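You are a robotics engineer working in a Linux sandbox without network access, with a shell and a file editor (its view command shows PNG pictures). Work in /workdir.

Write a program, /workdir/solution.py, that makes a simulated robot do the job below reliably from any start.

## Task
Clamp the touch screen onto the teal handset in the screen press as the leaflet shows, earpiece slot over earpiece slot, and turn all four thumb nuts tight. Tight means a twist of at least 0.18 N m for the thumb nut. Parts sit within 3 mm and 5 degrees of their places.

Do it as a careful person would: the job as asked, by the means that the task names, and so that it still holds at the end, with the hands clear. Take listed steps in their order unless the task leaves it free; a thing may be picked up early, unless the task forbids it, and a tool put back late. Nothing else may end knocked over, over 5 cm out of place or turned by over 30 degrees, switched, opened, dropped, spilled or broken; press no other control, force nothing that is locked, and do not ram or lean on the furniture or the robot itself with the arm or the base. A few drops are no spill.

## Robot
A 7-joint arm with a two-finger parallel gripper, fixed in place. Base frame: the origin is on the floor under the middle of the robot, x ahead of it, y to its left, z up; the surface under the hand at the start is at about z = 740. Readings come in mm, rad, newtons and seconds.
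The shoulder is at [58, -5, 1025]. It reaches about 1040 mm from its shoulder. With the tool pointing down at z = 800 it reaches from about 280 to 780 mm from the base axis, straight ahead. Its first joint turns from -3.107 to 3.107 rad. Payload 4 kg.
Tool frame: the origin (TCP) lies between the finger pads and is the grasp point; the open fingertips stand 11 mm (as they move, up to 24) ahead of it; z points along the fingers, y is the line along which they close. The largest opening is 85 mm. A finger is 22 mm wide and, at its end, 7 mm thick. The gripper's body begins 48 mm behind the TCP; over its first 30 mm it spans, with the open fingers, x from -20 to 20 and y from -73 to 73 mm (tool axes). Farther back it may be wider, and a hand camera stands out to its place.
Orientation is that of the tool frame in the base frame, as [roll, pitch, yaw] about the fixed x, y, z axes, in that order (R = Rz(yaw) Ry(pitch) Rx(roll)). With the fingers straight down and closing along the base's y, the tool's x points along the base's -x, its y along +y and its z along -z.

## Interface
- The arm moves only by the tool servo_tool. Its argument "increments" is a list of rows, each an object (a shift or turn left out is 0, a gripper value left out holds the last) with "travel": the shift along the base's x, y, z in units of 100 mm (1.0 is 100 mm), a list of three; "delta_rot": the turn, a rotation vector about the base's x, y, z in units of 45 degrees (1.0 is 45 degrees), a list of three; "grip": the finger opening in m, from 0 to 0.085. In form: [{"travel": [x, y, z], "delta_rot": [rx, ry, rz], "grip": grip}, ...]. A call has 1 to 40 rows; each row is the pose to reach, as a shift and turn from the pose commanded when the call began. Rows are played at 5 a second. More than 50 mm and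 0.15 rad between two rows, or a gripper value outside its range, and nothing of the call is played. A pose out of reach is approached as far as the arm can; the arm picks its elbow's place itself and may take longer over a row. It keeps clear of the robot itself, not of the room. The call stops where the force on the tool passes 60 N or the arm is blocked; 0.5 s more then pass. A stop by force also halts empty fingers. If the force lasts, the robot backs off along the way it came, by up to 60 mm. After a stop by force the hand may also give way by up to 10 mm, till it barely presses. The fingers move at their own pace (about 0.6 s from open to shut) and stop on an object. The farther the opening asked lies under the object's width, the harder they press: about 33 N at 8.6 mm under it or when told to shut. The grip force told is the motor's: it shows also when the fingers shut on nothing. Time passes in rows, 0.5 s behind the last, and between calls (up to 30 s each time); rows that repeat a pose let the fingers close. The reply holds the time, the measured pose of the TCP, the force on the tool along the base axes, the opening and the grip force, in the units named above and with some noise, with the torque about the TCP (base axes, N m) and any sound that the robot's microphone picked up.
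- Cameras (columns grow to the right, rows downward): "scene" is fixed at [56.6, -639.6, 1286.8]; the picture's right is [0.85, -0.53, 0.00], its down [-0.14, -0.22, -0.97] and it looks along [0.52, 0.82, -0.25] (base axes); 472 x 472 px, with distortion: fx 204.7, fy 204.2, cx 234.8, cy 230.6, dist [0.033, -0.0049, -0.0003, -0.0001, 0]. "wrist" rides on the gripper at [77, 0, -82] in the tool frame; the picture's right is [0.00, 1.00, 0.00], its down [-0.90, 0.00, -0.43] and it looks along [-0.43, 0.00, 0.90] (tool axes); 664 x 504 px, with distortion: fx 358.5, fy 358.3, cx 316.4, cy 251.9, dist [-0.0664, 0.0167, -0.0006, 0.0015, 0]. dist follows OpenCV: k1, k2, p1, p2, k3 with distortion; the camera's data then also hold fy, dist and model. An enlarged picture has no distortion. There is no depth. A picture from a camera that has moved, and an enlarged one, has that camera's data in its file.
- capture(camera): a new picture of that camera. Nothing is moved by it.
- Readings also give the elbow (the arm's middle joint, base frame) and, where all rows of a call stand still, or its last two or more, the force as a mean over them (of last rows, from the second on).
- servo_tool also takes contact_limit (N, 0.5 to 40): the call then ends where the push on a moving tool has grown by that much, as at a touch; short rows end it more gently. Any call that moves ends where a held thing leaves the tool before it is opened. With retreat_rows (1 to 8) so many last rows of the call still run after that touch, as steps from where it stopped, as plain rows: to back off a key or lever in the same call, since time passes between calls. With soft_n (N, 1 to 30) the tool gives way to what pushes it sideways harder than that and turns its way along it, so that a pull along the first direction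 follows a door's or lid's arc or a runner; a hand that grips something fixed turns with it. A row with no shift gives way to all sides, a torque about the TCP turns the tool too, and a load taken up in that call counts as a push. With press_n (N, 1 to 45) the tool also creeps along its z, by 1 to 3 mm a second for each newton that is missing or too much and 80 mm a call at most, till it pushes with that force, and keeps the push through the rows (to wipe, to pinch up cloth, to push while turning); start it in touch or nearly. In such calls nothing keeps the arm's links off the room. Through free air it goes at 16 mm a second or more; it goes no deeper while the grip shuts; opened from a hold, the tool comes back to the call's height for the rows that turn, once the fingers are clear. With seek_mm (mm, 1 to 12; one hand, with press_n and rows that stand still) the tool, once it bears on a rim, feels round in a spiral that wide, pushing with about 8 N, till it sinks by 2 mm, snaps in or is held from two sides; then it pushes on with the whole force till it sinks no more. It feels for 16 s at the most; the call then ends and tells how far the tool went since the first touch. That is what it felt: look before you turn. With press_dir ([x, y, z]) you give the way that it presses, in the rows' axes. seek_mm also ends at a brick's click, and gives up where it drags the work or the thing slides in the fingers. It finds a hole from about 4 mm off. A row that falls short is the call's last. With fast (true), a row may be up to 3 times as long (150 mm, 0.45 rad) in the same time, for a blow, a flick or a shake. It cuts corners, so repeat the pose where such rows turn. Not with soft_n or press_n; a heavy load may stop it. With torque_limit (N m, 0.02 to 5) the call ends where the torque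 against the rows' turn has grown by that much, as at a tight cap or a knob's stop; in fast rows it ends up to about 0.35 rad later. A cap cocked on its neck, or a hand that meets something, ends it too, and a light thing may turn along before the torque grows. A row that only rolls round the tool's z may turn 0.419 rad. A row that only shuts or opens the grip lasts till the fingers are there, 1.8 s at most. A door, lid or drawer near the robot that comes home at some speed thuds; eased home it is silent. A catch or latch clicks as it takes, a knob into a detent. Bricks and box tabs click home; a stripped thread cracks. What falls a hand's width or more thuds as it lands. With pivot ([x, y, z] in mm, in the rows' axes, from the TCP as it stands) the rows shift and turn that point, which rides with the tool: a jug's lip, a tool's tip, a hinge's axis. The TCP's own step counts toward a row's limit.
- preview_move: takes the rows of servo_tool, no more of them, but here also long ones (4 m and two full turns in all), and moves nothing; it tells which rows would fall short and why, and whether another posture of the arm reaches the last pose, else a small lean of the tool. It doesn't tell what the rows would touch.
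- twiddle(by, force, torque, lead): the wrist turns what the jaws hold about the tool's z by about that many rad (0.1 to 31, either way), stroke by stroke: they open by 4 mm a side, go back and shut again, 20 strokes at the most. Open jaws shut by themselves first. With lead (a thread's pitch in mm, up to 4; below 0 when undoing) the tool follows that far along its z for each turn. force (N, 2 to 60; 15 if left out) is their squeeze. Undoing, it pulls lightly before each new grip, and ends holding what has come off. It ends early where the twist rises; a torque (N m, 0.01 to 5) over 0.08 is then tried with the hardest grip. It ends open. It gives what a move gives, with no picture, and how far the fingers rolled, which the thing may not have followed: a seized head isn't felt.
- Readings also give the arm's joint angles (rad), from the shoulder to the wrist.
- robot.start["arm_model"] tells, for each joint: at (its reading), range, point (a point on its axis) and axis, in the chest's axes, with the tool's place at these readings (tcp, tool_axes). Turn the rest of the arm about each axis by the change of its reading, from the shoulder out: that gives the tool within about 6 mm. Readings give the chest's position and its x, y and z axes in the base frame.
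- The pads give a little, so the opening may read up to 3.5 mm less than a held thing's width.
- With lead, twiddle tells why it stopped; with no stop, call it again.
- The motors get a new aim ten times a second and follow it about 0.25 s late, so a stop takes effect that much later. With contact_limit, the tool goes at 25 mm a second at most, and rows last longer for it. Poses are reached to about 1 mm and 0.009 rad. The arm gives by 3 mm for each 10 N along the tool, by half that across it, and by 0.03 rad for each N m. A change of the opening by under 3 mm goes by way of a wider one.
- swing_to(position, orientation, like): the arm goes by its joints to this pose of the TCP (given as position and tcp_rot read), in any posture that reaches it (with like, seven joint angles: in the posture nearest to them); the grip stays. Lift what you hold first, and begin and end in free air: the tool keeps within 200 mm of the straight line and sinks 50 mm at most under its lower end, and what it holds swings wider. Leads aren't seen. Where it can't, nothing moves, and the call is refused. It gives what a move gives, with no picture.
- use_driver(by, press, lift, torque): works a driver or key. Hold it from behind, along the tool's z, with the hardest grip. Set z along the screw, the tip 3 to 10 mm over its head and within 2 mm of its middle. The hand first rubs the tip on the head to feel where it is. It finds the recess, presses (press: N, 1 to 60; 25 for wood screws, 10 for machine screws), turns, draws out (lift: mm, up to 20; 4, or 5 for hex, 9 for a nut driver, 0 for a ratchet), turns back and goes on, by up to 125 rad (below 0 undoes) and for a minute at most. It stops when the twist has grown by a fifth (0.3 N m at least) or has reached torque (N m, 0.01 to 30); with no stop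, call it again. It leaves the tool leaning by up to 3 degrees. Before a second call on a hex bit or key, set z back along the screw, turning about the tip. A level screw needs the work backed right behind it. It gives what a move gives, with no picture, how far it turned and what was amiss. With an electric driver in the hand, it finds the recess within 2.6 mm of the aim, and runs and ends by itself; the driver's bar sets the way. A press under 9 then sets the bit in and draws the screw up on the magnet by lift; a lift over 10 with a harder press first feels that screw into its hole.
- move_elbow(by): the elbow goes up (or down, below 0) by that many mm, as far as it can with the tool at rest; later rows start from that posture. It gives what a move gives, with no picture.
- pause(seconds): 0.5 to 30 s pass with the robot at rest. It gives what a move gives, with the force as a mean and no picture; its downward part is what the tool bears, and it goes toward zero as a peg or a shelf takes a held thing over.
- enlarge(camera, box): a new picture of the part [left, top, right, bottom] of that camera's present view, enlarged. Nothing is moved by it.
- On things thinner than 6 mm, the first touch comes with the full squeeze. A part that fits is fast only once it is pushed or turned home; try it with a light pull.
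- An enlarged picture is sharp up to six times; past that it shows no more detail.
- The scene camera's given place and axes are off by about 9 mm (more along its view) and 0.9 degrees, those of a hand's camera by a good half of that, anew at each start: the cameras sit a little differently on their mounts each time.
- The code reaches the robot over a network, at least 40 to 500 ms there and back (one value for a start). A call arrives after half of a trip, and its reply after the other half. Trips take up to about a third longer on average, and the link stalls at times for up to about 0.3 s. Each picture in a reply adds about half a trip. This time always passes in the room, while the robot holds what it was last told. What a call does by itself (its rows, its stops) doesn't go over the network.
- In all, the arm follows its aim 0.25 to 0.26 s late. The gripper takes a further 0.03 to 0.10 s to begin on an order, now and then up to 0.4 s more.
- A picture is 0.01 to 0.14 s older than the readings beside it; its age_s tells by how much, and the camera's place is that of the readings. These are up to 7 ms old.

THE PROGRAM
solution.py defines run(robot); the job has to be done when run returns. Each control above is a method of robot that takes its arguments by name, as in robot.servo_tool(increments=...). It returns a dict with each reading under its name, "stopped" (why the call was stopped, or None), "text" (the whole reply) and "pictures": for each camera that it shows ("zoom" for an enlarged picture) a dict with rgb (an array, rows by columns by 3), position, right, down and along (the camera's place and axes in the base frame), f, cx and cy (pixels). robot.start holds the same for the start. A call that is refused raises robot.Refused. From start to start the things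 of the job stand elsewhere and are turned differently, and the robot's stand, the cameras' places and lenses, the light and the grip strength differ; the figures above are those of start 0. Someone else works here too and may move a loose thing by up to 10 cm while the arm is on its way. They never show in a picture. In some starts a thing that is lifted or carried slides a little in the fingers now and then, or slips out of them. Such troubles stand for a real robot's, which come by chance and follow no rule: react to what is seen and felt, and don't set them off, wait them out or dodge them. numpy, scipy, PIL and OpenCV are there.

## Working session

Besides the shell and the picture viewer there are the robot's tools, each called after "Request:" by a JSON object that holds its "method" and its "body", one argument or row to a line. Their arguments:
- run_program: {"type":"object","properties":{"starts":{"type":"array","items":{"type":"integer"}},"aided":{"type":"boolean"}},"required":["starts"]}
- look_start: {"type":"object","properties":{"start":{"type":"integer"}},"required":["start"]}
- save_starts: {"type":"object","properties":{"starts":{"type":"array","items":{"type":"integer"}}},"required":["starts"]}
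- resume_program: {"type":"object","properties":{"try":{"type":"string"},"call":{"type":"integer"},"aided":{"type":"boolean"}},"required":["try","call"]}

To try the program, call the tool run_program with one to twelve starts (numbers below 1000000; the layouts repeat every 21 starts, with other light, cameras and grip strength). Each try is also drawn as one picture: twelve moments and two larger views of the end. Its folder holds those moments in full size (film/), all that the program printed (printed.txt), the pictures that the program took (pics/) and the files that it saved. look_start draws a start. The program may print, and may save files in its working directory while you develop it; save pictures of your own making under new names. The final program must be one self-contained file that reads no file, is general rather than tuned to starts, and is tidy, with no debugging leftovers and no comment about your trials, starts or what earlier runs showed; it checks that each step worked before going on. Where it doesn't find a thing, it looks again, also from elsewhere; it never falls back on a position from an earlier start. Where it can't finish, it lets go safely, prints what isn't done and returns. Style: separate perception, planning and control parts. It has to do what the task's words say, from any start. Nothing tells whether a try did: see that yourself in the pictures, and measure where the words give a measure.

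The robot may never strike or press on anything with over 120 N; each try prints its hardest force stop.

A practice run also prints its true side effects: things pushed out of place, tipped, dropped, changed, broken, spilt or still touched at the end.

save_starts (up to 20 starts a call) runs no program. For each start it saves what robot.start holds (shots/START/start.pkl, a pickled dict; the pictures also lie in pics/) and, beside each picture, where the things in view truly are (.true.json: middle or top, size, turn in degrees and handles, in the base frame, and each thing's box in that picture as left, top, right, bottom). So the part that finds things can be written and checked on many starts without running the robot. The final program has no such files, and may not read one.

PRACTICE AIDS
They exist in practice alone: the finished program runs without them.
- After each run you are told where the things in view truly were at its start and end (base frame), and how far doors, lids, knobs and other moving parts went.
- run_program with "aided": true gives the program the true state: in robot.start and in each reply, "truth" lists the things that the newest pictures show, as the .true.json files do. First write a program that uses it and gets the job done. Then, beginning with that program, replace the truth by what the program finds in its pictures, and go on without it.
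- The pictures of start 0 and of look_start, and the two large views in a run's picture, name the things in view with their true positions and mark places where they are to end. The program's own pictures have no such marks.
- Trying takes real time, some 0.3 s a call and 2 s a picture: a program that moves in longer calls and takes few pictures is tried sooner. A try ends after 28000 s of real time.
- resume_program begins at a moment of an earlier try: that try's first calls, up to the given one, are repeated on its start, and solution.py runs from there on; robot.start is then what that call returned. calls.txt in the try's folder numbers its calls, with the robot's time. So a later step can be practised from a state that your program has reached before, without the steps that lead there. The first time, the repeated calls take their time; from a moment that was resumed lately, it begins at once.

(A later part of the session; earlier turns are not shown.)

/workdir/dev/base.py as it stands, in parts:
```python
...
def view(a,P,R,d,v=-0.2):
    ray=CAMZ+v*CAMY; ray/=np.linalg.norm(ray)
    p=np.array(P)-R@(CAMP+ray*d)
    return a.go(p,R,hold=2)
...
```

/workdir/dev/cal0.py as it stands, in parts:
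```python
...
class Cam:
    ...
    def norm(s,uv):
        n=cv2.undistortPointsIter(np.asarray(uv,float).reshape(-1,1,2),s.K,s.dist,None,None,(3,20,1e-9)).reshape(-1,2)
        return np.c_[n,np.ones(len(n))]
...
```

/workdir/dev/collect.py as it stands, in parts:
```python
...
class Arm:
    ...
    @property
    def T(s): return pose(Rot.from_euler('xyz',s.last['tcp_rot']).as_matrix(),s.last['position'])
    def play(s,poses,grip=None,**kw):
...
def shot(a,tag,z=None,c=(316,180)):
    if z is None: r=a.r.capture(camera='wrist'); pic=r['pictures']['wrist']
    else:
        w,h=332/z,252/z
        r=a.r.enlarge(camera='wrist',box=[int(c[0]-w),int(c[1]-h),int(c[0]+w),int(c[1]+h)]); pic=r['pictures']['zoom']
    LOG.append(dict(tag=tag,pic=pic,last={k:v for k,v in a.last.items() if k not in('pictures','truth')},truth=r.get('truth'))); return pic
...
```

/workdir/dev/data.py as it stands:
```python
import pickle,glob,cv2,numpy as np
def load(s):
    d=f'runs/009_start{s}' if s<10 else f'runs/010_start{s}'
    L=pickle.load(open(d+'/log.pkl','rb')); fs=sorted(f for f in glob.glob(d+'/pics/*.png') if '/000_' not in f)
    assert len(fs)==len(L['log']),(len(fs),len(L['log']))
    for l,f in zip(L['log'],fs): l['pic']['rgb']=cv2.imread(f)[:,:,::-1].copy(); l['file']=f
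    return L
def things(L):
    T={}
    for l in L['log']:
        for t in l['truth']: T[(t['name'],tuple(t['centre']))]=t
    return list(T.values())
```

View /workdir/view/a.png

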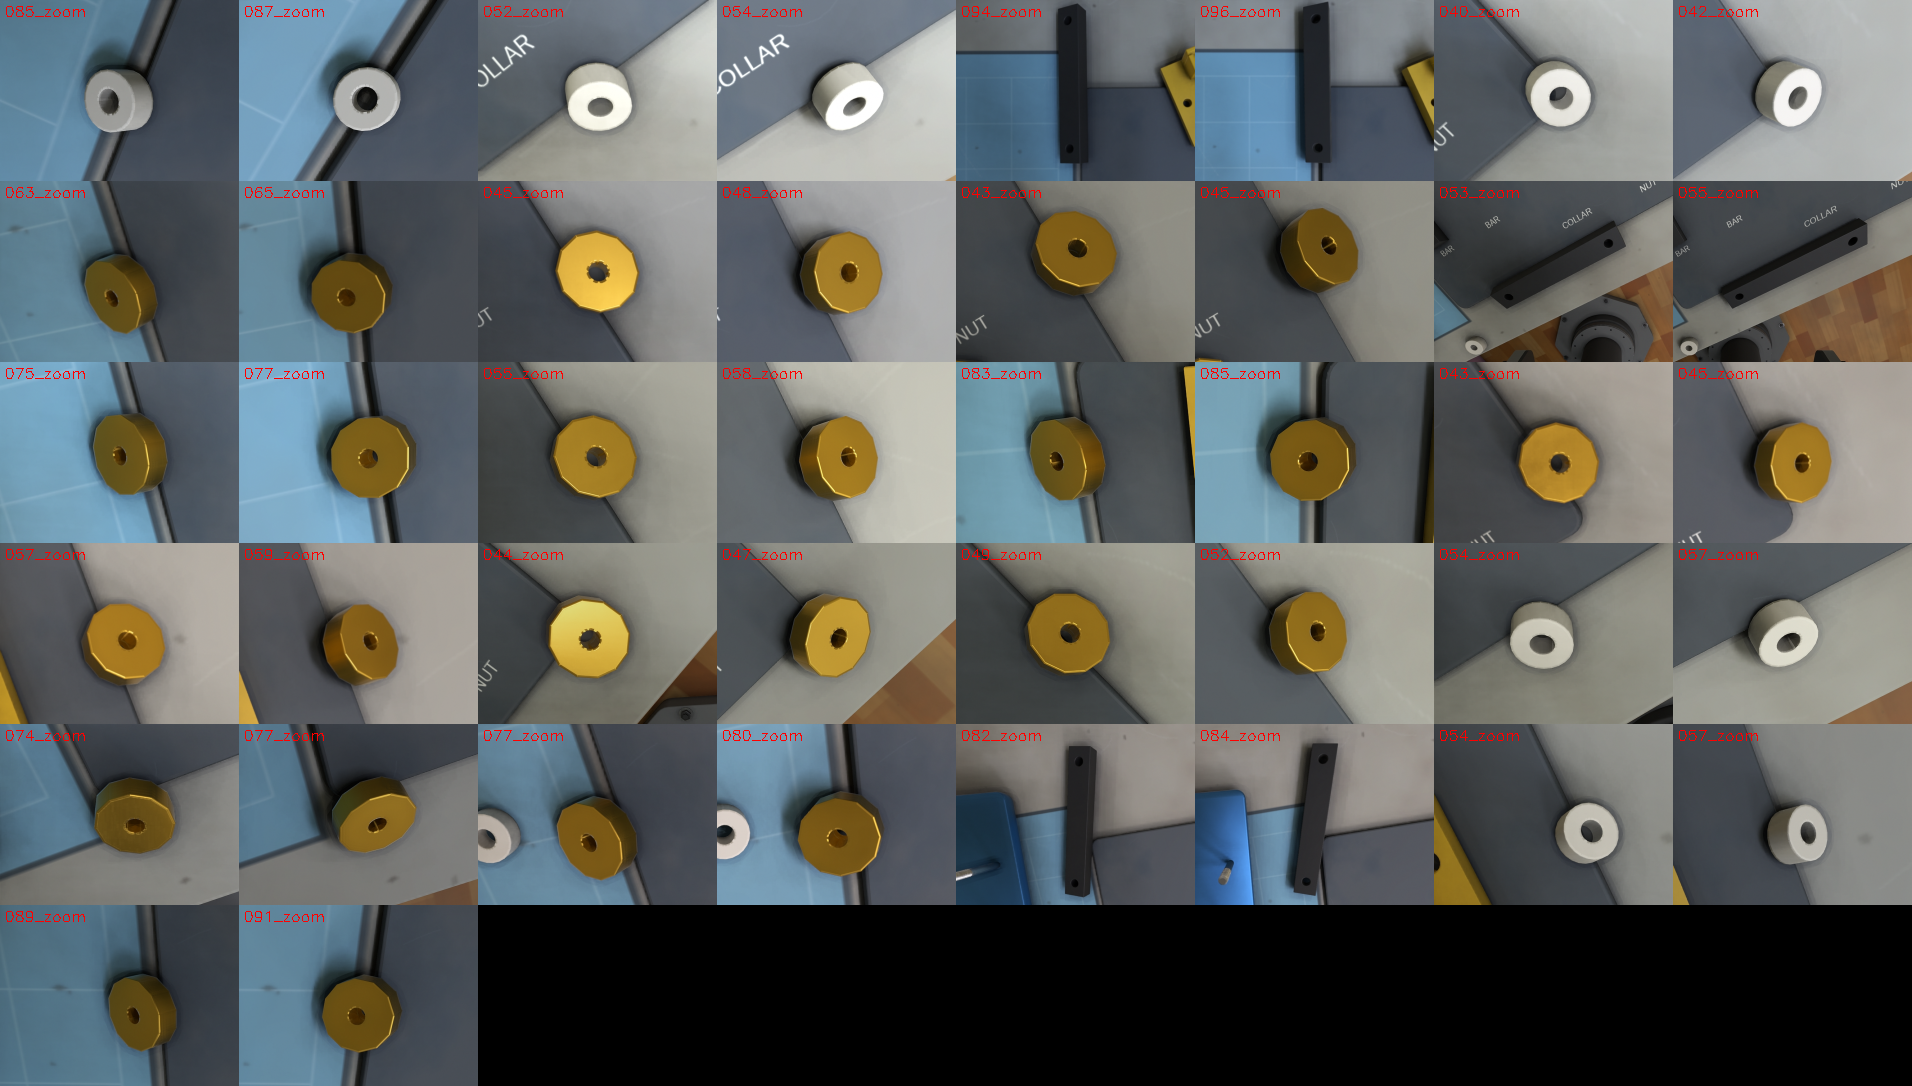

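View /workdir/view/b.png

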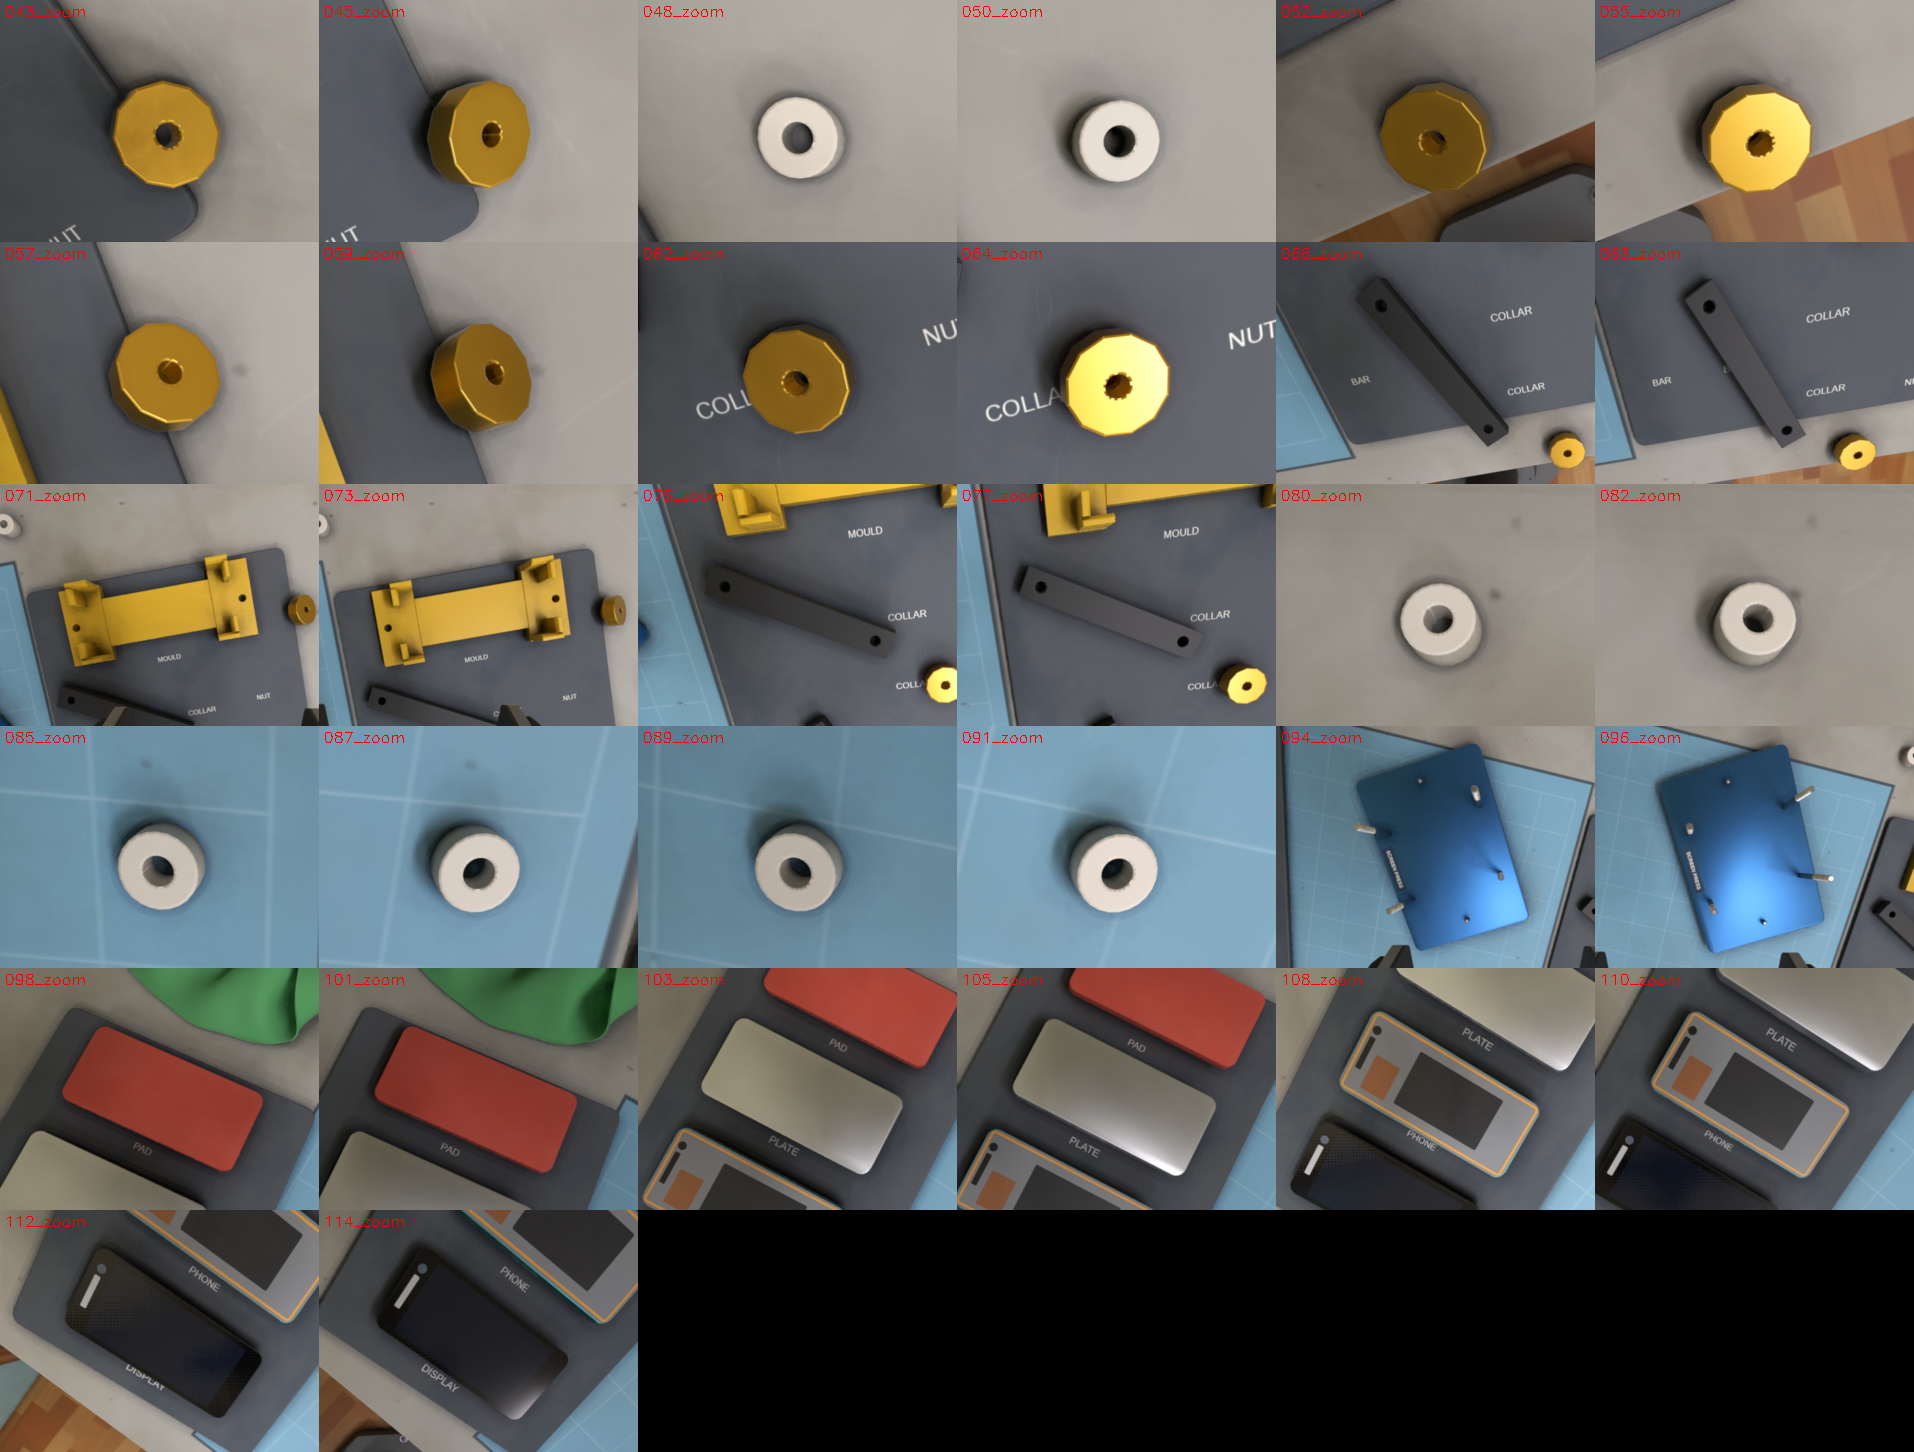

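```bash
mkdir -p /workdir/src && cd /workdir && cat > src/a_head.py <<'E'
"""Assemble the screen press: mould, handset, screen, pad, plate, two bars, four collars, four nuts.

The file has five parts: geometry, perception, planning, control and the job itself.
Lengths are in mm, angles in rad. A pose is a 4 x 4 matrix, in the base frame unless said otherwise.
"""
import itertools
from dataclasses import dataclass, field

import cv2
import numpy as np
from scipy import fft, ndimage
from scipy.optimize import least_squares
from scipy.spatial import ConvexHull
from scipy.spatial.transform import Rotation

# ======================================================================================
# Geometry
# ======================================================================================

UP = np.array([0.0, 0.0, 1.0])
DEG = np.pi / 180


def unit(v):
    v = np.asarray(v, float)
    return v / (np.linalg.norm(v, axis=-1, keepdims=True) + 1e-12)


def turn(vector):
    return Rotation.from_rotvec(vector).as_matrix()


def turn_vector(R):
    return Rotation.from_matrix(R[:3, :3]).as_rotvec()


def wrap(angle):
    return (angle + np.pi) % (2 * np.pi) - np.pi


def pose(p=(0, 0, 0), R=None):
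    T = np.eye(4)
    T[:3, 3] = p
    if R is not None:
        T[:3, :3] = R
    return T


def flat_pose(x, y, z, yaw=0.0):
    return pose((x, y, z), turn(UP * yaw))


def inverse(T):
    return pose(-T[:3, :3].T @ T[:3, 3], T[:3, :3].T)


def apply(T, points):
    return np.asarray(points, float) @ T[:3, :3].T + T[:3, 3]


def shifted(T, step):
    return pose(T[:3, 3] + step, T[:3, :3])


def between(A, B, share):
    R = turn(share * turn_vector(B[:3, :3] @ A[:3, :3].T)) @ A[:3, :3]
    return pose(A[:3, 3] + share * (B[:3, 3] - A[:3, 3]), R)


def gap(A, B):
    """Distance and angle from one pose to another."""
    return np.linalg.norm(A[:3, 3] - B[:3, 3]), np.linalg.norm(turn_vector(A[:3, :3] @ B[:3, :3].T))


def swing(a, b):
    """The smallest turn, as a vector, that takes direction a to direction b."""
    axis = np.cross(a, b)
    return unit(axis) * np.arctan2(np.linalg.norm(axis), np.dot(a, b))


def tilt_of(T):
    return np.arccos(np.clip(T[2, 2], -1, 1))


def yaw_of(T):
    return np.arctan2(T[1, 0], T[0, 0])


def box(x0, x1, y0, y1):
    (x0, x1), (y0, y1) = sorted((x0, x1)), sorted((y0, y1))
    return np.array([(x0, y0), (x1, y0), (x1, y1), (x0, y1)], float)


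def circle(radius, x=0.0, y=0.0, sides=24):
    a = np.arange(sides) * 2 * np.pi / sides
    return np.c_[x + radius * np.cos(a), y + radius * np.sin(a)]


def rounded(length, width, radius):
    corners = []
    for k, (sx, sy) in enumerate(((1, 1), (-1, 1), (-1, -1), (1, -1))):
        a = (k + np.linspace(0, 1, 6)) * np.pi / 2
        corners.append(np.c_[sx * (length / 2 - radius) + radius * np.cos(a),
                             sy * (width / 2 - radius) + radius * np.sin(a)])
    return np.vstack(corners)


def at_height(outline, z):
    return np.c_[outline, np.full(len(outline), float(z))]


def along_outline(outline, spacing):
    """Evenly spread points on a counter-clockwise outline, with the tangent at each."""
    sides = np.roll(outline, -1, axis=0) - outline
    ends = np.cumsum(np.linalg.norm(sides, axis=1))
    count = max(12, int(ends[-1] / spacing))
    s = (np.arange(count) + 0.5) * ends[-1] / count
    k = np.searchsorted(ends, s)
    tangents = unit(sides)[k]
    return outline[k] + sides[k] - tangents * (ends[k] - s)[:, None], tangents


class Solid:
    """A convex body: the points p with normals @ p + offsets <= 0."""

    def __init__(self, corners):
        self.corners = np.asarray(corners, float)
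        planes = np.unique(ConvexHull(self.corners).equations.round(5), axis=0)
        self.normals, self.offsets = planes[:, :3], planes[:, 3]

    @classmethod
    def prism(cls, outline, low, high):
        return cls(np.vstack([at_height(outline, low), at_height(outline, high)]))

    def distance(self, points):
        """A lower bound of the distance to each point; below 0 inside."""
        return (points @ self.normals.T + self.offsets).max(axis=-1)

    def hides(self, points, eye, grow=0.0):
        """Whether the sight line from each point to the eye passes through the body."""
        start = points @ self.normals.T + self.offsets - grow
        rate = (self.normals @ eye + self.offsets - grow) - start
        t = -start / np.where(np.abs(rate) < 1e-9, 1e-9, rate)
        enter = np.where(rate < 0, t, 0).max(axis=1)
        leave = np.where(rate >= 0, t, 1).min(axis=1)
        return np.maximum(enter, 0) < np.minimum(leave, 1)


class Shape:
    """A part's bodies and the edges that a picture shows of it. Its origin is the middle of its underside."""

    def __init__(self, name, size, spacing, symmetry):
        self.name, self.size, self.spacing, self.symmetry = name, np.array(size, float), spacing, symmetry
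        self.radius = size[0] / 2 if symmetry > 2 else np.hypot(size[0], size[1]) / 2
        self.solids, self.walls = [], []
        self.points, self.tangents, self.weights = np.zeros((0, 3)), np.zeros((0, 3)), np.zeros(0)

    def edge(self, outline, z, weight=1.0, inset=0.0):
        points, tangents = along_outline(outline, self.spacing)
        points = points + inset * np.c_[-tangents[:, 1], tangents[:, 0]]
        self.points = np.vstack([self.points, at_height(points, z)])
        self.tangents = np.vstack([self.tangents, at_height(tangents, 0)])
        self.weights = np.r_[self.weights, np.full(len(points), weight)]
        return self

    def body(self, outline, low, high, bevel=0.2, top=1.0, foot=0.5, wall=1.0):
        """Adds an upright prism; top, foot and wall weigh its edges."""
        middle, extent = outline.mean(axis=0), np.ptp(outline, axis=0)
        core = middle + (outline - middle) * (1 - 2 * (bevel + 0.05) / extent)
        self.solids.append(Solid.prism(core, low + bevel + 0.05, high - bevel - 0.05))
        if top:
            self.edge(outline, high - bevel, top, bevel)
        if foot:
            self.edge(outline, low + bevel, foot, bevel)
        if wall and high - low > 2 * self.spacing:
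            self.walls.append((outline, np.arange(low + self.spacing, high - self.spacing / 2, self.spacing), wall))
        return self

    def edges(self, eye):
        """The edge points in sight from the eye (in the part's frame), their tangents and their weights."""
        points, tangents, weights = [self.points], [self.tangents], [self.weights]
        for outline, heights, weight in self.walls:
            side, sight = np.roll(outline, -1, axis=0) - outline, eye[:2] - outline
            facing = side[:, 1] * sight[:, 0] - side[:, 0] * sight[:, 1] > 0
            for corner in outline[facing != np.roll(facing, 1)]:
                points.append(np.c_[np.tile(corner, (len(heights), 1)), heights])
                tangents.append(np.tile(UP, (len(heights), 1)))
                weights.append(np.full(len(heights), weight))
        points, tangents, weights = np.vstack(points), np.vstack(tangents), np.concatenate(weights)
        seen = ~np.any([solid.hides(points, eye) for solid in self.solids], axis=0)
        return points[seen], tangents[seen], weights[seen]


STUDS = [(38, 52), (38, -52), (-38, 52), (-38, -52)]
STUD_TOP = 78.0
SLOT = box(-57.7, -53.7, -11.5, 11.5)
LAYER = rounded(126, 58, 7)


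def base_shape():
    shape = Shape("base", (200, 140, 16), 3.0, 2).body(rounded(200, 140, 8), 0, 16, bevel=0.5)
    for x, y in STUDS:
        shape.body(circle(3, x, y), 16, STUD_TOP - 2, top=0, foot=0).edge(circle(2, x, y), STUD_TOP, 0.5)
    for x in (-78, 78):
        shape.body(circle(3, x, 0), 16, 21.5, top=0, foot=0.5)
    return shape


def mould_shape():
    shape = Shape("mould", (174, 70, 8), 2.5, 2).body(box(-50, 50, -22, 22), 0, 8)
    for sx in (-1, 1):
        shape.body(box(sx * 50, sx * 86.8, -34.8, 34.8), 0, 8).edge(circle(3.7, sx * 78, 0), 8, 2.0)
        for sy in (-1, 1):
            shape.body(box(sx * 50, sx * 68.2, sy * 29.7, sy * 34.8), 8, 28, top=0.4, foot=0, wall=0.5)
            shape.body(box(sx * 63.3, sx * 68.2, sy * 16.5, sy * 29.7), 8, 28, top=0.4, foot=0, wall=0.5)
    return shape


def layer_shape(name, thickness, symmetry):
    return Shape(name, (126, 58, thickness), 2.5, symmetry).body(LAYER, 0, thickness)


BASE = base_shape()
MOULD = mould_shape()
HANDSET = (layer_shape("handset", 7, 1).edge(SLOT, 7).edge(circle(3, -55.5, 17), 7)
           .edge(box(-25, 37, -19.5, 19.5), 7).edge(box(-49, -31.5, -21, 3.5), 7))
SCREEN = layer_shape("screen", 3, 1).edge(SLOT, 3, 2.0).edge(circle(3, -55.5, 17), 3)
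PAD = layer_shape("pad", 6, 2)
PLATE = layer_shape("plate", 10, 2)
BAR = (Shape("bar", (128, 20, 12), 2.0, 2).body(box(-64, 64, -10, 10), 0, 12)
       .edge(circle(3.9, -52, 0), 12, 3.0).edge(circle(3.9, 52, 0), 12, 3.0))
COLLAR = Shape("collar", (18, 18, 9), 0.8, 360).body(circle(9, sides=36), 0, 9).edge(circle(3.7), 9, 1.5)
NUT = Shape("nut", (28, 28, 13), 1.0, 12).body(circle(14, sides=12), 0, 13).edge(circle(3.4), 13, 1.5)


def fingertip(opening):
    """How far the fingertips stand ahead of the TCP at an opening."""
    return 24.3 - 57.15 * (1 - np.sqrt(1 - ((opening / 2 - 5.9) / 57.15) ** 2))


def finger_solids(opening):
    """The pads and their linkages, in the tool frame."""
    tip, y = fingertip(opening), opening / 2
    solids = []
    for s in (-1, 1):
        solids.append(Solid.prism(box(-11, 11, s * y, s * (y + 7.5)), tip - 38, tip))
        solids.append(Solid(np.vstack([at_height(box(-8, 8, s * (y + 6), s * (y + 10)), tip - 14),
                                       at_height(box(-14, 14, s * (y + 2), s * (y + 22)), tip - 38)])))
        solids.append(Solid(np.vstack([at_height(box(-20, 20, s * (y + 1), s * (y + 31)), tip - 38),
                                       at_height(box(-20, 20, s * (y + 1), s * (y + 33)), tip - 58),
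                                       at_height(box(-20, 20, 0, s * 68), -85)])))
    return solids
E
cat > src/b_view.py <<'E'


# ======================================================================================
# Perception
# ======================================================================================

class View:
    """One picture of the hand camera, with what the hand was doing when it was taken."""

    def __init__(self, picture, opening, rig):
        self.rgb = picture["rgb"]
        self.focal = np.array([picture["f"], picture.get("fy", picture["f"])], float)
        self.centre = np.array([picture["cx"], picture["cy"]], float)
        self.dist = np.array(picture.get("dist", np.zeros(5)), float)
        self.reported = reported_camera(picture)
        self.opening, self.rig = opening, rig
        self.size = np.array(self.rgb.shape[1::-1])
        self._fingers, self._tensors = None, {}

    @property
    def camera(self):
        return self.reported @ self.rig.correction

    @property
    def tool(self):
        return self.reported @ inverse(self.rig.mount)

    def project(self, points):
        q = apply(inverse(self.camera), points)
        depth = np.maximum(q[..., 2], 1.0)
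        x, y = np.clip(q[..., 0] / depth, -2, 2), np.clip(q[..., 1] / depth, -2, 2)
        k1, k2, p1, p2, k3 = self.dist
        r = x * x + y * y
        bounded = np.minimum(r, 1.6)
        g = 1 + bounded * (k1 + bounded * (k2 + bounded * k3))
        bent = np.stack([x * g + 2 * p1 * x * y + p2 * (r + 2 * x * x),
                         y * g + p1 * (r + 2 * y * y) + 2 * p2 * x * y], axis=-1)
        return bent * self.focal + self.centre

    def rays(self, pixels):
        """Unit sight lines through pixels, in the camera's frame."""
        K = np.array([[self.focal[0], 0, self.centre[0]], [0, self.focal[1], self.centre[1]], [0, 0, 1]])
        flat = cv2.undistortPoints(np.asarray(pixels, float).reshape(-1, 1, 2), K, self.dist).reshape(-1, 2)
        return unit(at_height(flat, 1))

    def inside(self, pixels, margin=3):
        return np.all((pixels > margin) & (pixels < self.size - 1 - margin), axis=-1)

    @property
    def fingers(self):
        if self._fingers is None:
            self._fingers = finger_solids(self.opening)
        return self._fingers

    def finger_mask(self):
        mask = np.zeros(self.rgb.shape[:2], np.uint8)
        for solid in self.fingers:
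            outline = cv2.convexHull(self.project(apply(self.tool, solid.corners)).astype(np.int32))
            cv2.fillConvexPoly(mask, outline, 1)
        return cv2.dilate(mask, np.ones((25, 25), np.uint8))

    def sees(self, points, others=()):
        """Whether each point is in the picture and hidden neither by the fingers nor by other things."""
        seen = self.inside(self.project(points))
        eye = self.camera[:3, 3]
        for solids, T in [(self.fingers, self.tool)] + [(shape.solids, T) for shape, T in others]:
            back = inverse(T)
            local, local_eye = apply(back, points), apply(back, eye)
            for solid in solids:
                seen &= ~solid.hides(local, local_eye, grow=0.6 if solids is self._fingers else 0.0)
        return seen

    def from_above(self, grid):
        """The picture resampled on a grid of points, the pixels it came from, and where it is valid."""
        pixels = self.project(grid).astype(np.float32)
        image = cv2.remap(self.rgb, pixels, None, cv2.INTER_LINEAR, borderMode=cv2.BORDER_REPLICATE)
        covered = cv2.remap(self.finger_mask(), pixels, None, cv2.INTER_NEAREST)
        return image, pixels, self.inside(pixels) & (covered == 0)

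    def tensor(self, blur):
        """The colour gradient's structure tensor at a blur (pixels), in contrast per blur width."""
        if blur not in self._tensors:
            self._tensors[blur] = structure_tensor(self.rgb, blur)
        return self._tensors[blur]


def reported_camera(picture):
    u, _, vt = np.linalg.svd(np.c_[picture["right"], picture["down"], picture["along"]])
    return pose(picture["position"], u @ vt)


def structure_tensor(rgb, blur):
    level = cv2.GaussianBlur(np.log(rgb.astype(np.float32) + 25), (0, 0), blur)
    gain = 2.5 * np.hypot(blur, 0.8) / 8 / np.sqrt(3)
    gx, gy = (cv2.Sobel(level, cv2.CV_32F, *order, scale=gain) for order in ((1, 0), (0, 1)))
    return np.dstack([np.einsum("ijk,ijk->ij", a, b) for a, b in ((gx, gx), (gx, gy), (gy, gy))])


def level_grid(low, high, step, z):
    x, y = np.meshgrid(np.arange(low[0], high[0], step), np.arange(low[1], high[1], step))
    return np.dstack([x, y, np.full_like(x, z, dtype=float)])


@dataclass
class Rig:
    """The hand camera: its stated place on the tool, and the correction that its pictures call for."""
    mount: np.ndarray
    correction: np.ndarray = field(default_factory=pose)


def top_features(view, z):
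    """Corner features of the view as seen from above: places on the level z, sight lines, descriptors."""
    middle = view.camera[:3, 3] + view.camera[:3, 2] * (z - view.camera[2, 3]) / view.camera[2, 2]
    step = np.linalg.norm(middle - view.camera[:3, 3]) / view.focal[0] * 0.6
    grid = level_grid(middle - 620 * step, middle + 620 * step, step, z)
    image, pixels, valid = view.from_above(grid)
    grey = cv2.cvtColor(image, cv2.COLOR_RGB2GRAY)
    sift = cv2.SIFT_create(contrastThreshold=0.008, enable_precise_upscale=True)
    found = sift.detect(grey, cv2.erode(valid.astype(np.uint8), np.ones((15, 15), np.uint8)))
    found = sorted({k.pt: k for k in found if k.size < 14}.values(), key=lambda k: -k.response)[:1500]
    if len(found) < 2:
        return None
    for k in found:
        k.angle = 0
    found, descriptors = sift.compute(grey, found)
    spots = np.array([k.pt for k in found])
    places = at_height(grid[0, 0, :2] + spots * step, z)
    return places, view.rays(view.project(places)), descriptors


def best_matches(a, b, allowed):
    """Index pairs of descriptors that are each other's clear best among the allowed pairs."""
    cost = np.sqrt(np.maximum((a * a).sum(1)[:, None] + (b * b).sum(1)[None] - 2 * a @ b.T, 0))
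    cost[~allowed] = 1e3
    best, ranked = cost.argmin(axis=1), np.partition(cost, 1, axis=1)
    good = (ranked[:, 0] < 250) & (ranked[:, 0] < 0.75 * ranked[:, 1])
    good &= cost.argmin(axis=0)[best] == np.arange(len(a))
    return np.nonzero(good)[0], best[good]


def cross_rays(eye_a, ray_a, eye_b, ray_b):
    """Where pairs of sight lines come closest, and by how much they miss each other."""
    normal = np.cross(ray_a, ray_b)
    length = np.linalg.norm(normal, axis=1) + 1e-9
    span = eye_b - eye_a
    reach = (np.cross(span, ray_b) * normal).sum(axis=1) / length ** 2
    return eye_a + ray_a * reach[:, None], (normal * span).sum(axis=1) / length


def calibrate(views, rig, z):
    """Sets the camera correction under which the sight lines to common features meet. Returns these points."""
    features = [(view, top_features(view, z)) for view in views]
    rows = []
    for (va, a), (vb, b) in itertools.combinations([f for f in features if f[1] is not None], 2):
        if np.linalg.norm(va.reported[:3, 3] - vb.reported[:3, 3]) > 40:
            near = np.hypot(*(a[0][:, None, k] - b[0][None, :, k] for k in (0, 1))) < 28
            rows += [(va.reported, a[1][i], vb.reported, b[1][j]) for i, j in zip(*best_matches(a[2], b[2], near))]
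    if len(rows) < 40:
        return np.zeros((0, 3))
    cam_a, ray_a, cam_b, ray_b = (np.array(column) for column in zip(*rows))
    spread = np.array([5, 5, 5, 0.008, 0.008, 0.008])

    def meet(x):
        A, B = (cam @ pose(x[:3], turn(x[3:])) for cam in (cam_a, cam_b))
        return cross_rays(A[:, :3, 3], np.einsum("nij,nj->ni", A[:, :3, :3], ray_a),
                          B[:, :3, 3], np.einsum("nij,nj->ni", B[:, :3, :3], ray_b))

    x = np.zeros(6)
    for width in (4.0, 1.5, 0.6, 0.3):
        x = least_squares(lambda x: np.r_[meet(x)[1], 0.3 * width * x / spread], x,
                          loss="cauchy", f_scale=width, x_scale=spread).x
    rig.correction = pose(x[:3], turn(x[3:]))
    points, miss = meet(x)
    return points[np.abs(miss) < 0.5]
E
cat > dev/lib.py <<'E'
import sys,glob,pickle,time,os
sys.path.insert(0,'/workdir/dev')
from data import *
exec(''.join(open(f).read() for f in sorted(glob.glob('/workdir/src/[a-y]_*.py'))))
np.set_printoptions(suppress=True,precision=2,linewidth=170)
def tcp(r): return pose(r['position'],Rotation.from_euler('xyz',r['tcp_rot']).as_matrix())
def views_of(L,corr=None):
    rig=Rig(inverse(tcp(L['start']))@reported_camera(L['start']['pictures']['wrist']))
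    if corr is not None: rig.correction=corr
    V=[View(l['pic'],l['last']['width'],rig) for l in L['log']]
    for v,l in zip(V,L['log']): v.tag=l['tag']; v.thing=l.get('thing'); v.last=l['last']
    return rig,V
def vec(T): return np.r_[T[:3,3],turn_vector(T)*1000]
E
cat > dev/tcal.py <<'E'
from lib import *
out={}
for s in map(int,sys.argv[1:]):
    L=load(s); rig,V=views_of(L)
    for name,vs in (('AB',V[:12]),('all',V[:12]+V[15:])):
        rig.correction=pose(); t=time.time(); P=calibrate(vs,rig,748)
        h,e=np.histogram(P[:,2],np.arange(730,770,0.25)); h=ndimage.gaussian_filter1d(h*1.0,1.5); pk=[(float(e[i]+.125),int(h[i]*10)) for i in range(1,len(h)-1) if h[i]>=h[i-1] and h[i]>h[i+1] and h[i]>0.25*h.max()]
        print(s,name,len(P),vec(rig.correction),pk,round(time.time()-t,1),flush=True)
        pickle.dump(rig.correction,open(f'dev/cal/{s}_{name}.pkl','wb'))
E
mkdir -p dev/cal; export OMP_NUM_THREADS=1; (python3 dev/tcal.py 0 1 2 3 4 > /tmp/o1 &  python3 dev/tcal.py 10 11 12 13 19 > /tmp/o2; wait); cat /tmp/o1 /tmp/o2
```

```text
0 AB 680 [-1.36 -2.04  5.42 -0.85 -0.17  2.74] [(742.875, 573), (747.625, 215)] 13.2
0 all 2485 [-1.03 -2.69  7.03 -1.32 -0.    3.61] [(740.625, 1395), (745.625, 1827)] 42.6
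1 AB 554 [  4.12   1.06  -0.57   7.74   5.   -11.84] [(739.375, 292), (743.875, 143)] 12.9
1 all 1751 [  3.83   1.48  -1.71   7.95   5.03 -12.45] [(740.625, 955), (745.625, 781)] 33.5
2 AB 628 [-3.02  1.71 -2.58  2.37  1.61 -7.64] [(751.625, 400), (756.625, 168)] 10.9
2 all 1827 [-1.06 -0.96  6.7   2.06  1.73 -4.48] [(740.875, 1065), (746.125, 728)] 44.1
3 AB 826 [ 2.45  4.79 -8.33  4.32  3.73  0.75] [(744.125, 562), (749.125, 146)] 12.9
3 all 2727 [ 2.76  3.54 -5.11  3.58  4.83  2.37] [(740.125, 1481), (745.375, 1330)] 54.4
4 AB 529 [ 0.99  1.69 22.38 -3.39  1.92  4.05] [(736.625, 362), (741.875, 187)] 12.4
4 all 1384 [ 0.09  2.39 19.12 -3.81  2.54  3.42] [(740.375, 607), (745.375, 1134)] 37.8
10 AB 916 [-1.01 -2.08 14.33  5.26 -5.35 -5.97] [(734.125, 338)] 11.7
10 all 2461 [-3.52  0.63  4.14  5.04 -4.77 -9.19] [(740.625, 836), (745.625, 1628)] 41.0
11 AB 892 [  0.03  -5.29   8.4  -17.1  -11.91   4.22] [(733.125, 517), (738.375, 414)] 10.7
11 all 1951 [ -1.34  -3.65   2.33 -17.22 -11.89   2.04] [(740.125, 965), (745.125, 1008)] 39.5
12 AB 712 [ -0.38  -3.75   2.95 -13.74   9.04  -1.76] [(743.875, 491), (748.875, 181)] 14.0
12 all 2212 [  0.3   -4.55   6.07 -13.47   9.11  -0.51] [(740.125, 1391), (744.875, 1062)] 53.5
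13 AB 476 [ 3.56 -6.2   9.56 -1.7  -0.34 -0.7 ] [(732.875, 163), (748.125, 75)] 11.7
13 all 1598 [ 0.91 -3.18 -1.7  -2.13  0.   -4.5 ] [(741.125, 548), (746.125, 1226)] 38.7
19 AB 781 [ -3.67  -1.26 -22.48   0.29  -8.89  -7.83] [(744.625, 405), (750.125, 189)] 14.3
19 all 2318 [ -3.    -2.05 -18.74   0.96  -8.56  -6.58] [(740.375, 1040), (745.125, 1336)] 47.7
```

```bash
cd /workdir && python3 - <<'E'
s=open('src/b_view.py').read()
s=s.replace('''    reach = (np.cross(span, ray_b) * normal).sum(axis=1) / length ** 2
    return eye_a + ray_a * reach[:, None], (normal * span).sum(axis=1) / length
''','''    reach_a, reach_b = ((np.cross(span, ray) * normal).sum(axis=1) / length ** 2 for ray in (ray_b, ray_a))
    miss = (normal * span).sum(axis=1) / length
    return eye_a + ray_a * reach_a[:, None], miss * 350 / np.maximum(np.hypot(reach_a, reach_b), 100)
''').replace('and by how much they miss each other.','and by how much they miss each other (mm at 250 mm).')
s=s.replace("view.focal[0] * 0.6\n    grid = level_grid(middle - 620 * step, middle + 620 * step, step, z)","view.focal[0] * 0.75\n    grid = level_grid(middle - 440 * step, middle + 440 * step, step, z)")
open('src/b_view.py','w').write(s)
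E
sed -i "s/(('AB',V\[:12\]),('all',V\[:12\]+V\[15:\]))/(('all',V[:12]+V[15:]),)/" dev/tcal.py
cat > src/c_fit.py <<'E'


BLURS = (0.8, 1.2, 1.8, 2.7, 4.0, 6.0, 9.0)


@dataclass
class Fit:
    T: np.ndarray
    support: float
    count: int


def edge_profiles(view, points, tangents, reach):
    """Edge strength across each model edge, for offsets up to three times reach (mm) to either side."""
    pixels = view.project(points)
    ahead = view.project(points + 0.2 * tangents) - pixels
    normals = unit(ahead[:, ::-1] * (1, -1))
    scale = view.focal[0] / np.median(apply(inverse(view.camera), points)[:, 2])
    reach = max(reach, 0.8 / scale)
    blur = min(BLURS, key=lambda b: abs(np.log(b / (0.4 * reach * scale))))
    offsets = np.linspace(-3, 3, 25) * reach
    probes = (pixels[:, None] + normals[:, None] * (offsets * scale)[None, :, None]).astype(np.float32)
    xx, xy, yy = np.moveaxis(cv2.remap(view.tensor(blur), probes, None, cv2.INTER_LINEAR), 2, 0)
    nx, ny = normals[:, :1], normals[:, 1:]
    across = np.maximum(xx * nx * nx + 2 * xy * nx * ny + yy * ny * ny, 0)
    strength = np.sqrt(across) * (across / (xx + yy + 1e-7)) ** 3
    return strength, offsets, normals, scale, reach


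def nearest_edges(strength, offsets, reach):
    """For each profile the offset of its most likely edge, and the trust in it."""
    left, middle, right = strength[:, :-2], strength[:, 1:-1], strength[:, 2:]
    merit = np.where((middle >= left) & (middle > right), middle / (middle + 0.12), 0)
    merit = merit * np.exp(-0.5 * (offsets[1:-1] / (1.2 * reach)) ** 2)
    rows, k = np.arange(len(merit)), merit.argmax(axis=1)
    a, b, c = left[rows, k], middle[rows, k], right[rows, k]
    fine = np.clip(0.5 * (a - c) / np.minimum(a - 2 * b + c, -1e-9), -0.5, 0.5)
    return offsets[k + 1] + fine * (offsets[1] - offsets[0]), merit[rows, k]


def visible_edges(shape, T, view, others):
    points, tangents, weights = shape.edges(apply(inverse(T), view.camera[:3, 3]))
    seen = view.sees(apply(T, points), others)
    return points[seen], tangents[seen], weights[seen]


def fit(shape, start, views, reach, slack=(10, 10, 10, 0.5, 0.5, 0.5), others=(), prior=None, finest=0.25):
    """Moves a part's model until its edges lie on those of the pictures.

    reach is how far (mm) edges are sought at first. slack is the expected departure from the prior pose
    (the start unless given), as shifts along and turns about the part's own axes.
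    """
    T, prior = start.copy(), start if prior is None else prior
    middle = pose(UP * shape.size[2] / 2)
    stiffness = 1 / np.square(slack)
    support, count = 0.0, 0
    while True:
        edges = [(view, *visible_edges(shape, T, view, others)) for view in views]
        edges = [edge for edge in edges if len(edge[1]) > 8]
        if not edges:
            return Fit(T, 0.0, 0)
        for _ in range(3):
            off = inverse(prior @ middle) @ T @ middle
            H, g = np.diag(stiffness), -stiffness * np.r_[off[:3, 3], turn_vector(off)]
            trusts = []
            for view, local, tangents, weights in edges:
                points, tangents = apply(T, local), tangents @ T[:3, :3].T
                strength, offsets, normals, scale, used = edge_profiles(view, points, tangents, reach)
                error, trust = nearest_edges(strength, offsets, used)
                moved = view.project(points[:, None] + 0.1 * T[:3, :3].T) - view.project(points)[:, None]
                slope = (moved * normals[:, None]).sum(axis=2) / (0.1 * scale)
                J = np.c_[slope, np.cross(local - middle[:3, 3], slope)]
                w = weights * trust / (4 * used ** 2)
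                H, g = H + (J.T * w) @ J, g + (J.T * w) @ error
                trusts.append((trust, weights))
            step = np.linalg.solve(H, g)
            T = T @ middle @ pose(step[:3], turn(step[3:])) @ inverse(middle)
        trust, weights = (np.concatenate(column) for column in zip(*trusts))
        support, count = np.average(trust, weights=weights), len(trust)
        if reach <= finest:
            return Fit(T, support, count)
        reach = max(0.6 * reach, finest)
E
cat >> dev/lib.py <<'E'
KIND={'press base':BASE,'alignment mould':MOULD,'glued teal handset':HANDSET,'touch screen':SCREEN,'silicone pad':PAD,'pressure plate':PLATE,'clamp bar':BAR,'nylon collar':COLLAR,'thumb nut':NUT}
def true_pose(t):
    sh=KIND[t['name']]; yaw=np.radians(t['yaw']+(90 if sh is BAR else 0))
    return flat_pose(t['centre'][0],t['centre'][1],np.mean(t['foot_top_z'])-t['size'][2]/2,yaw)
def draw(view,items,others=(),sc=1,txt=None):
    im=cv2.resize(view.rgb[:,:,::-1],None,fx=sc,fy=sc,interpolation=cv2.INTER_CUBIC)
    for sh,T in items:
        p,_,w=visible_edges(sh,T,view,others)
        for u in (view.project(apply(T,p))+.5)*sc-.5: cv2.circle(im,tuple(int(round(c*16)) for c in u),16,(255,0,255),-1,cv2.LINE_AA,4)
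    if txt: cv2.putText(im,txt,(5,22),0,0.7,(0,255,0),2)
    return im
def sheet(ims,nc,out,sc=1):
    ims=[cv2.resize(i,None,fx=sc,fy=sc,interpolation=cv2.INTER_AREA) for i in ims]
    while len(ims)%nc: ims.append(np.zeros_like(ims[0]))
    cv2.imwrite(out,np.vstack([np.hstack(ims[i:i+nc]) for i in range(0,len(ims),nc)]))
def loaded(s):
    L=load(s); rig,V=views_of(L,pickle.load(open(f'dev/cal/{s}_all.pkl','rb'))); return L,rig,V
E
cat > dev/tfit.py <<'E'
from lib import *
for s in map(int,sys.argv[1:]):
    L,rig,V=loaded(s); ims=[]
    for a,b in zip(V[15::2],V[16::2]):
        t=a.thing; sh=KIND[t['name']]; T0=true_pose(t); t0=time.time()
        f=fit(sh,shifted(T0,[2,-2,1]),[a,b],3)
        print(s,'%-8s'%sh.name,t['tilt'],'d',f.T[:3,3]-T0[:3,3],'z %.2f tilt %.1f dyaw %.1f sup %.2f n %d t %.2f'%(f.T[2,3],tilt_of(f.T)/DEG,wrap(yaw_of(f.T)-yaw_of(T0))/DEG,f.support,f.count,time.time()-t0))
        ims+=[draw(v,[(sh,f.T)]) for v in (a,b)]
    sheet(ims[::2],4,'view/a.png',0.72); sheet(ims[1::2],4,'view/b.png',0.72)
E
export OMP_NUM_THREADS=1; (python3 dev/tcal.py 0 1 2 3 4 5 6 7 8 9 > /tmp/o1 &  python3 dev/tcal.py 10 11 12 13 14 15 16 17 18 19 > /tmp/o2; wait); cat /tmp/o1 /tmp/o2; python3 dev/tfit.py 13
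```

```text
0 all 2056 [-1.12 -2.89  7.18 -1.65  0.23  3.86] [(740.625, 1381), (745.375, 1080)] 23.7
1 all 1821 [  3.68   1.87  -1.96   8.88   5.21 -12.65] [(740.875, 902), (746.125, 768), (757.125, 252)] 16.4
2 all 1831 [-1.04 -0.78  6.58  2.42  1.52 -4.51] [(741.125, 928), (746.375, 777)] 20.2
3 all 2230 [ 2.56  3.42 -5.05  3.47  5.32  2.38] [(740.125, 1136), (745.125, 867)] 22.3
4 all 1371 [-0.03  2.41 19.   -3.85  2.84  3.58] [(740.625, 560), (745.375, 1043)] 18.6
5 all 2030 [ -0.47  -1.73  -3.33 -11.71   4.86   6.46] [(740.375, 823), (745.875, 1018)] 20.6
6 all 1350 [ 0.62 -3.47 -3.88  6.82  0.18 -0.25] [(740.125, 459), (745.125, 670)] 18.2
7 all 2049 [ 1.27 -1.45  3.8  -3.99  1.99 -3.21] [(739.875, 915), (744.875, 1308)] 22.9
8 all 1729 [ 1.88  0.82  4.1   5.46 -3.88 -5.  ] [(740.625, 694), (745.875, 886)] 19.9
9 all 2222 [ 1.27  5.06  4.12 -5.17 -3.15  5.49] [(740.625, 888), (746.375, 1003)] 24.0
10 all 2359 [-3.43  0.47  4.13  4.57 -4.99 -9.11] [(740.625, 865), (745.625, 1445)] 21.1
11 all 1902 [ -1.38  -3.78   2.33 -17.52 -11.71   2.02] [(740.125, 844), (744.875, 915), (756.125, 255)] 19.6
12 all 2044 [  0.31  -4.35   5.98 -12.96   8.98  -0.57] [(740.125, 1370), (744.875, 737)] 22.8
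13 all 1638 [ 0.68 -2.92 -1.86 -1.18  0.38 -4.61] [(741.125, 491), (746.375, 1118)] 16.4
14 all 2110 [ 4.03 -1.7   0.37 -1.23  0.87 -0.68] [(740.875, 1269), (745.875, 902)] 18.4
15 all 2002 [ 5.86 -0.45  4.47 -1.97 -6.36  2.18] [(740.625, 960), (745.125, 795)] 22.8
16 all 2113 [-4.19 -5.15  1.71 10.15 -0.63 -0.97] [(740.125, 1295), (745.125, 884)] 24.1
17 all 2243 [-3.8   1.66  0.56 -0.85 -0.35  0.87] [(740.375, 1281), (745.375, 712)] 27.6
18 all 1583 [ 0.32 -7.22  4.51 -1.81 -8.69 12.09] [(740.375, 685), (745.375, 780), (756.625, 198)] 24.4
19 all 2271 [ -3.08  -1.96 -18.86   1.14  -8.42  -6.55] [(740.375, 1033), (745.375, 1111)] 21.1
13 nut      30 d [-1.47  2.47  1.72] z 744.72 tilt 29.5 dyaw 0.6 sup 0.62 n 335 t 0.23
13 collar   0 d [-0.3  -0.12  1.25] z 741.25 tilt 0.4 dyaw 13.2 sup 0.63 n 303 t 0.22
13 nut      0 d [0.07 0.47 0.98] z 740.98 tilt 1.7 dyaw -0.0 sup 0.60 n 349 t 0.22
13 nut      32 d [ 2.66  2.14 -7.56] z 735.44 tilt 12.1 dyaw -4.0 sup 0.35 n 321 t 0.22
13 nut      0 d [-0.18  0.76  1.04] z 746.04 tilt 4.2 dyaw -2.9 sup 0.60 n 349 t 0.21
13 bar      0 d [0.02 0.24 1.05] z 746.05 tilt 0.2 dyaw 0.0 sup 0.58 n 502 t 0.15
13 mould    0 d [-0.91  0.27  2.05] z 747.05 tilt 0.4 dyaw 0.0 sup 0.48 n 1105 t 0.17
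13 bar      0 d [ 0.07 -0.01  1.06] z 746.06 tilt 1.5 dyaw -0.2 sup 0.48 n 492 t 0.13
13 collar   0 d [ 0.01 -0.42  0.91] z 740.91 tilt 2.1 dyaw 19.7 sup 0.61 n 306 t 0.21
13 collar   0 d [-0.09  0.04  1.56] z 741.56 tilt 1.5 dyaw 4.0 sup 0.61 n 305 t 0.20
13 collar   0 d [-0.12 -0.07  1.68] z 741.68 tilt 1.5 dyaw 5.3 sup 0.63 n 304 t 0.22
13 base     0 d [ 0.04 -0.13  0.22] z 740.22 tilt 0.1 dyaw -0.1 sup 0.49 n 862 t 0.16
13 pad      0 d [-0.26 -0.68  1.6 ] z 754.60 tilt 0.6 dyaw 0.6 sup 0.63 n 407 t 0.16
13 plate    0 d [0.22 0.06 1.89] z 754.89 tilt 0.6 dyaw 0.5 sup 0.72 n 368 t 0.16
13 handset  0 d [0.01 0.38 0.77] z 753.77 tilt 0.4 dyaw 0.6 sup 0.59 n 627 t 0.21
13 screen   0 d [ 0.39 -0.19  0.52] z 753.52 tilt 1.5 dyaw 0.6 sup 0.53 n 419 t 0.21
```

```bash
cd /workdir && cat > dev/t5.py <<'E'
from lib import *
L=pickle.load(open('runs/005_start0/log.pkl','rb')); rig,V=views_of(L)
for a,b in zip(V[0:16:2],V[1:16:2]):
    u,v=np.meshgrid(np.arange(664.),np.arange(504.))
    d=np.dstack([(u-b.centre[0])/b.focal[0],(v-b.centre[1])/b.focal[1],u*0+1])*200
    px=a.project(apply(a.camera,d)).astype(np.float32)
    w=cv2.remap(a.rgb,px,None,cv2.INTER_CUBIC)
    g1=cv2.cvtColor(w,7).astype(np.float32); g2=cv2.GaussianBlur(cv2.cvtColor(b.rgb,7).astype(np.float32),(0,0),1.5)
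    _,M=cv2.findTransformECC(g2,g1,np.eye(2,3,dtype=np.float32),cv2.MOTION_AFFINE,(3,100,1e-7),None,1)
    c=M@[332,252,1]-[332,252]
    print(b.focal,b.centre,c*a.focal[0]/b.focal[0],(M[:,:2]-np.eye(2)).ravel()*1000,vec(inverse(a.camera)@b.camera))
print({k:v for k,v in L['log'][0]['pic'].items() if k!='rgb'});print({k:v for k,v in L['log'][1]['pic'].items() if k!='rgb'})
E
python3 dev/t5.py
```

```text
[622. 622.] [334.9 382.7] [-0.07 -0.12] [1.12 0.13 0.03 1.56] [ 0.1  -0.05 -0.13 -0.13  0.23 -0.05]
[622. 622.] [334.9 382.7] [-0.24 -0.13] [ 0.4  -0.34 -0.83  1.46] [ 0.   -0.04  0.09 -0.07 -0.09 -0.13]
[622. 622.] [334.9 382.7] [-0.23  0.03] [-0.99  0.09 -0.62  0.9 ] [ 0.02 -0.09  0.3  -0.29 -0.18 -0.48]
[622. 622.] [334.9 382.7] [-0.15 -0.02] [-0.16  0.46  0.25  0.82] [ 0.03 -0.12  0.07 -0.32  0.   -0.1 ]
[622. 622.] [334.9 382.7] [-0.03  0.08] [-0.21  0.64 -0.01  0.53] [ 0.03  0.04  0.22 -0.29  0.1   0.  ]
[622. 622.] [334.9 382.7] [-0.18 -0.1 ] [0.46 0.21 0.06 1.22] [-0.07  0.08 -0.09  0.13 -0.09 -0.27]
[622. 622.] [334.9 382.7] [-0.12 -0.13] [-0.05 -0.38  0.24  0.51] [ 0.    0.    0.    0.13  0.22 -0.22]
[622. 622.] [334.9 382.7] [-0.23 -0.11] [0.95 0.22 0.22 1.75] [-0.01  0.07 -0.07  0.1  -0.05 -0.05]
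{'position': array([ 519.7,  355.5, 1020. ]), 'right': array([ 0.,  1., -0.]), 'down': array([ 0.9 , -0.  ,  0.43]), 'along': array([ 0.43, -0.  , -0.9 ]), 'f': 358.5, 'cx': 316.4, 'cy': 251.9, 'fy': 358.3, 'dist': array([-0.07,  0.02, -0.  ,  0.  ,  0.  ]), 'model': 'radial', 'age_s': 0.033}
{'position': array([ 519.6,  355.6, 1020.1]), 'right': array([-0.,  1.,  0.]), 'down': array([ 0.9 , -0.  ,  0.43]), 'along': array([ 0.43,  0.  , -0.9 ]), 'f': 622.0, 'cx': 334.9, 'cy': 382.7, 'age_s': 0.047}
```

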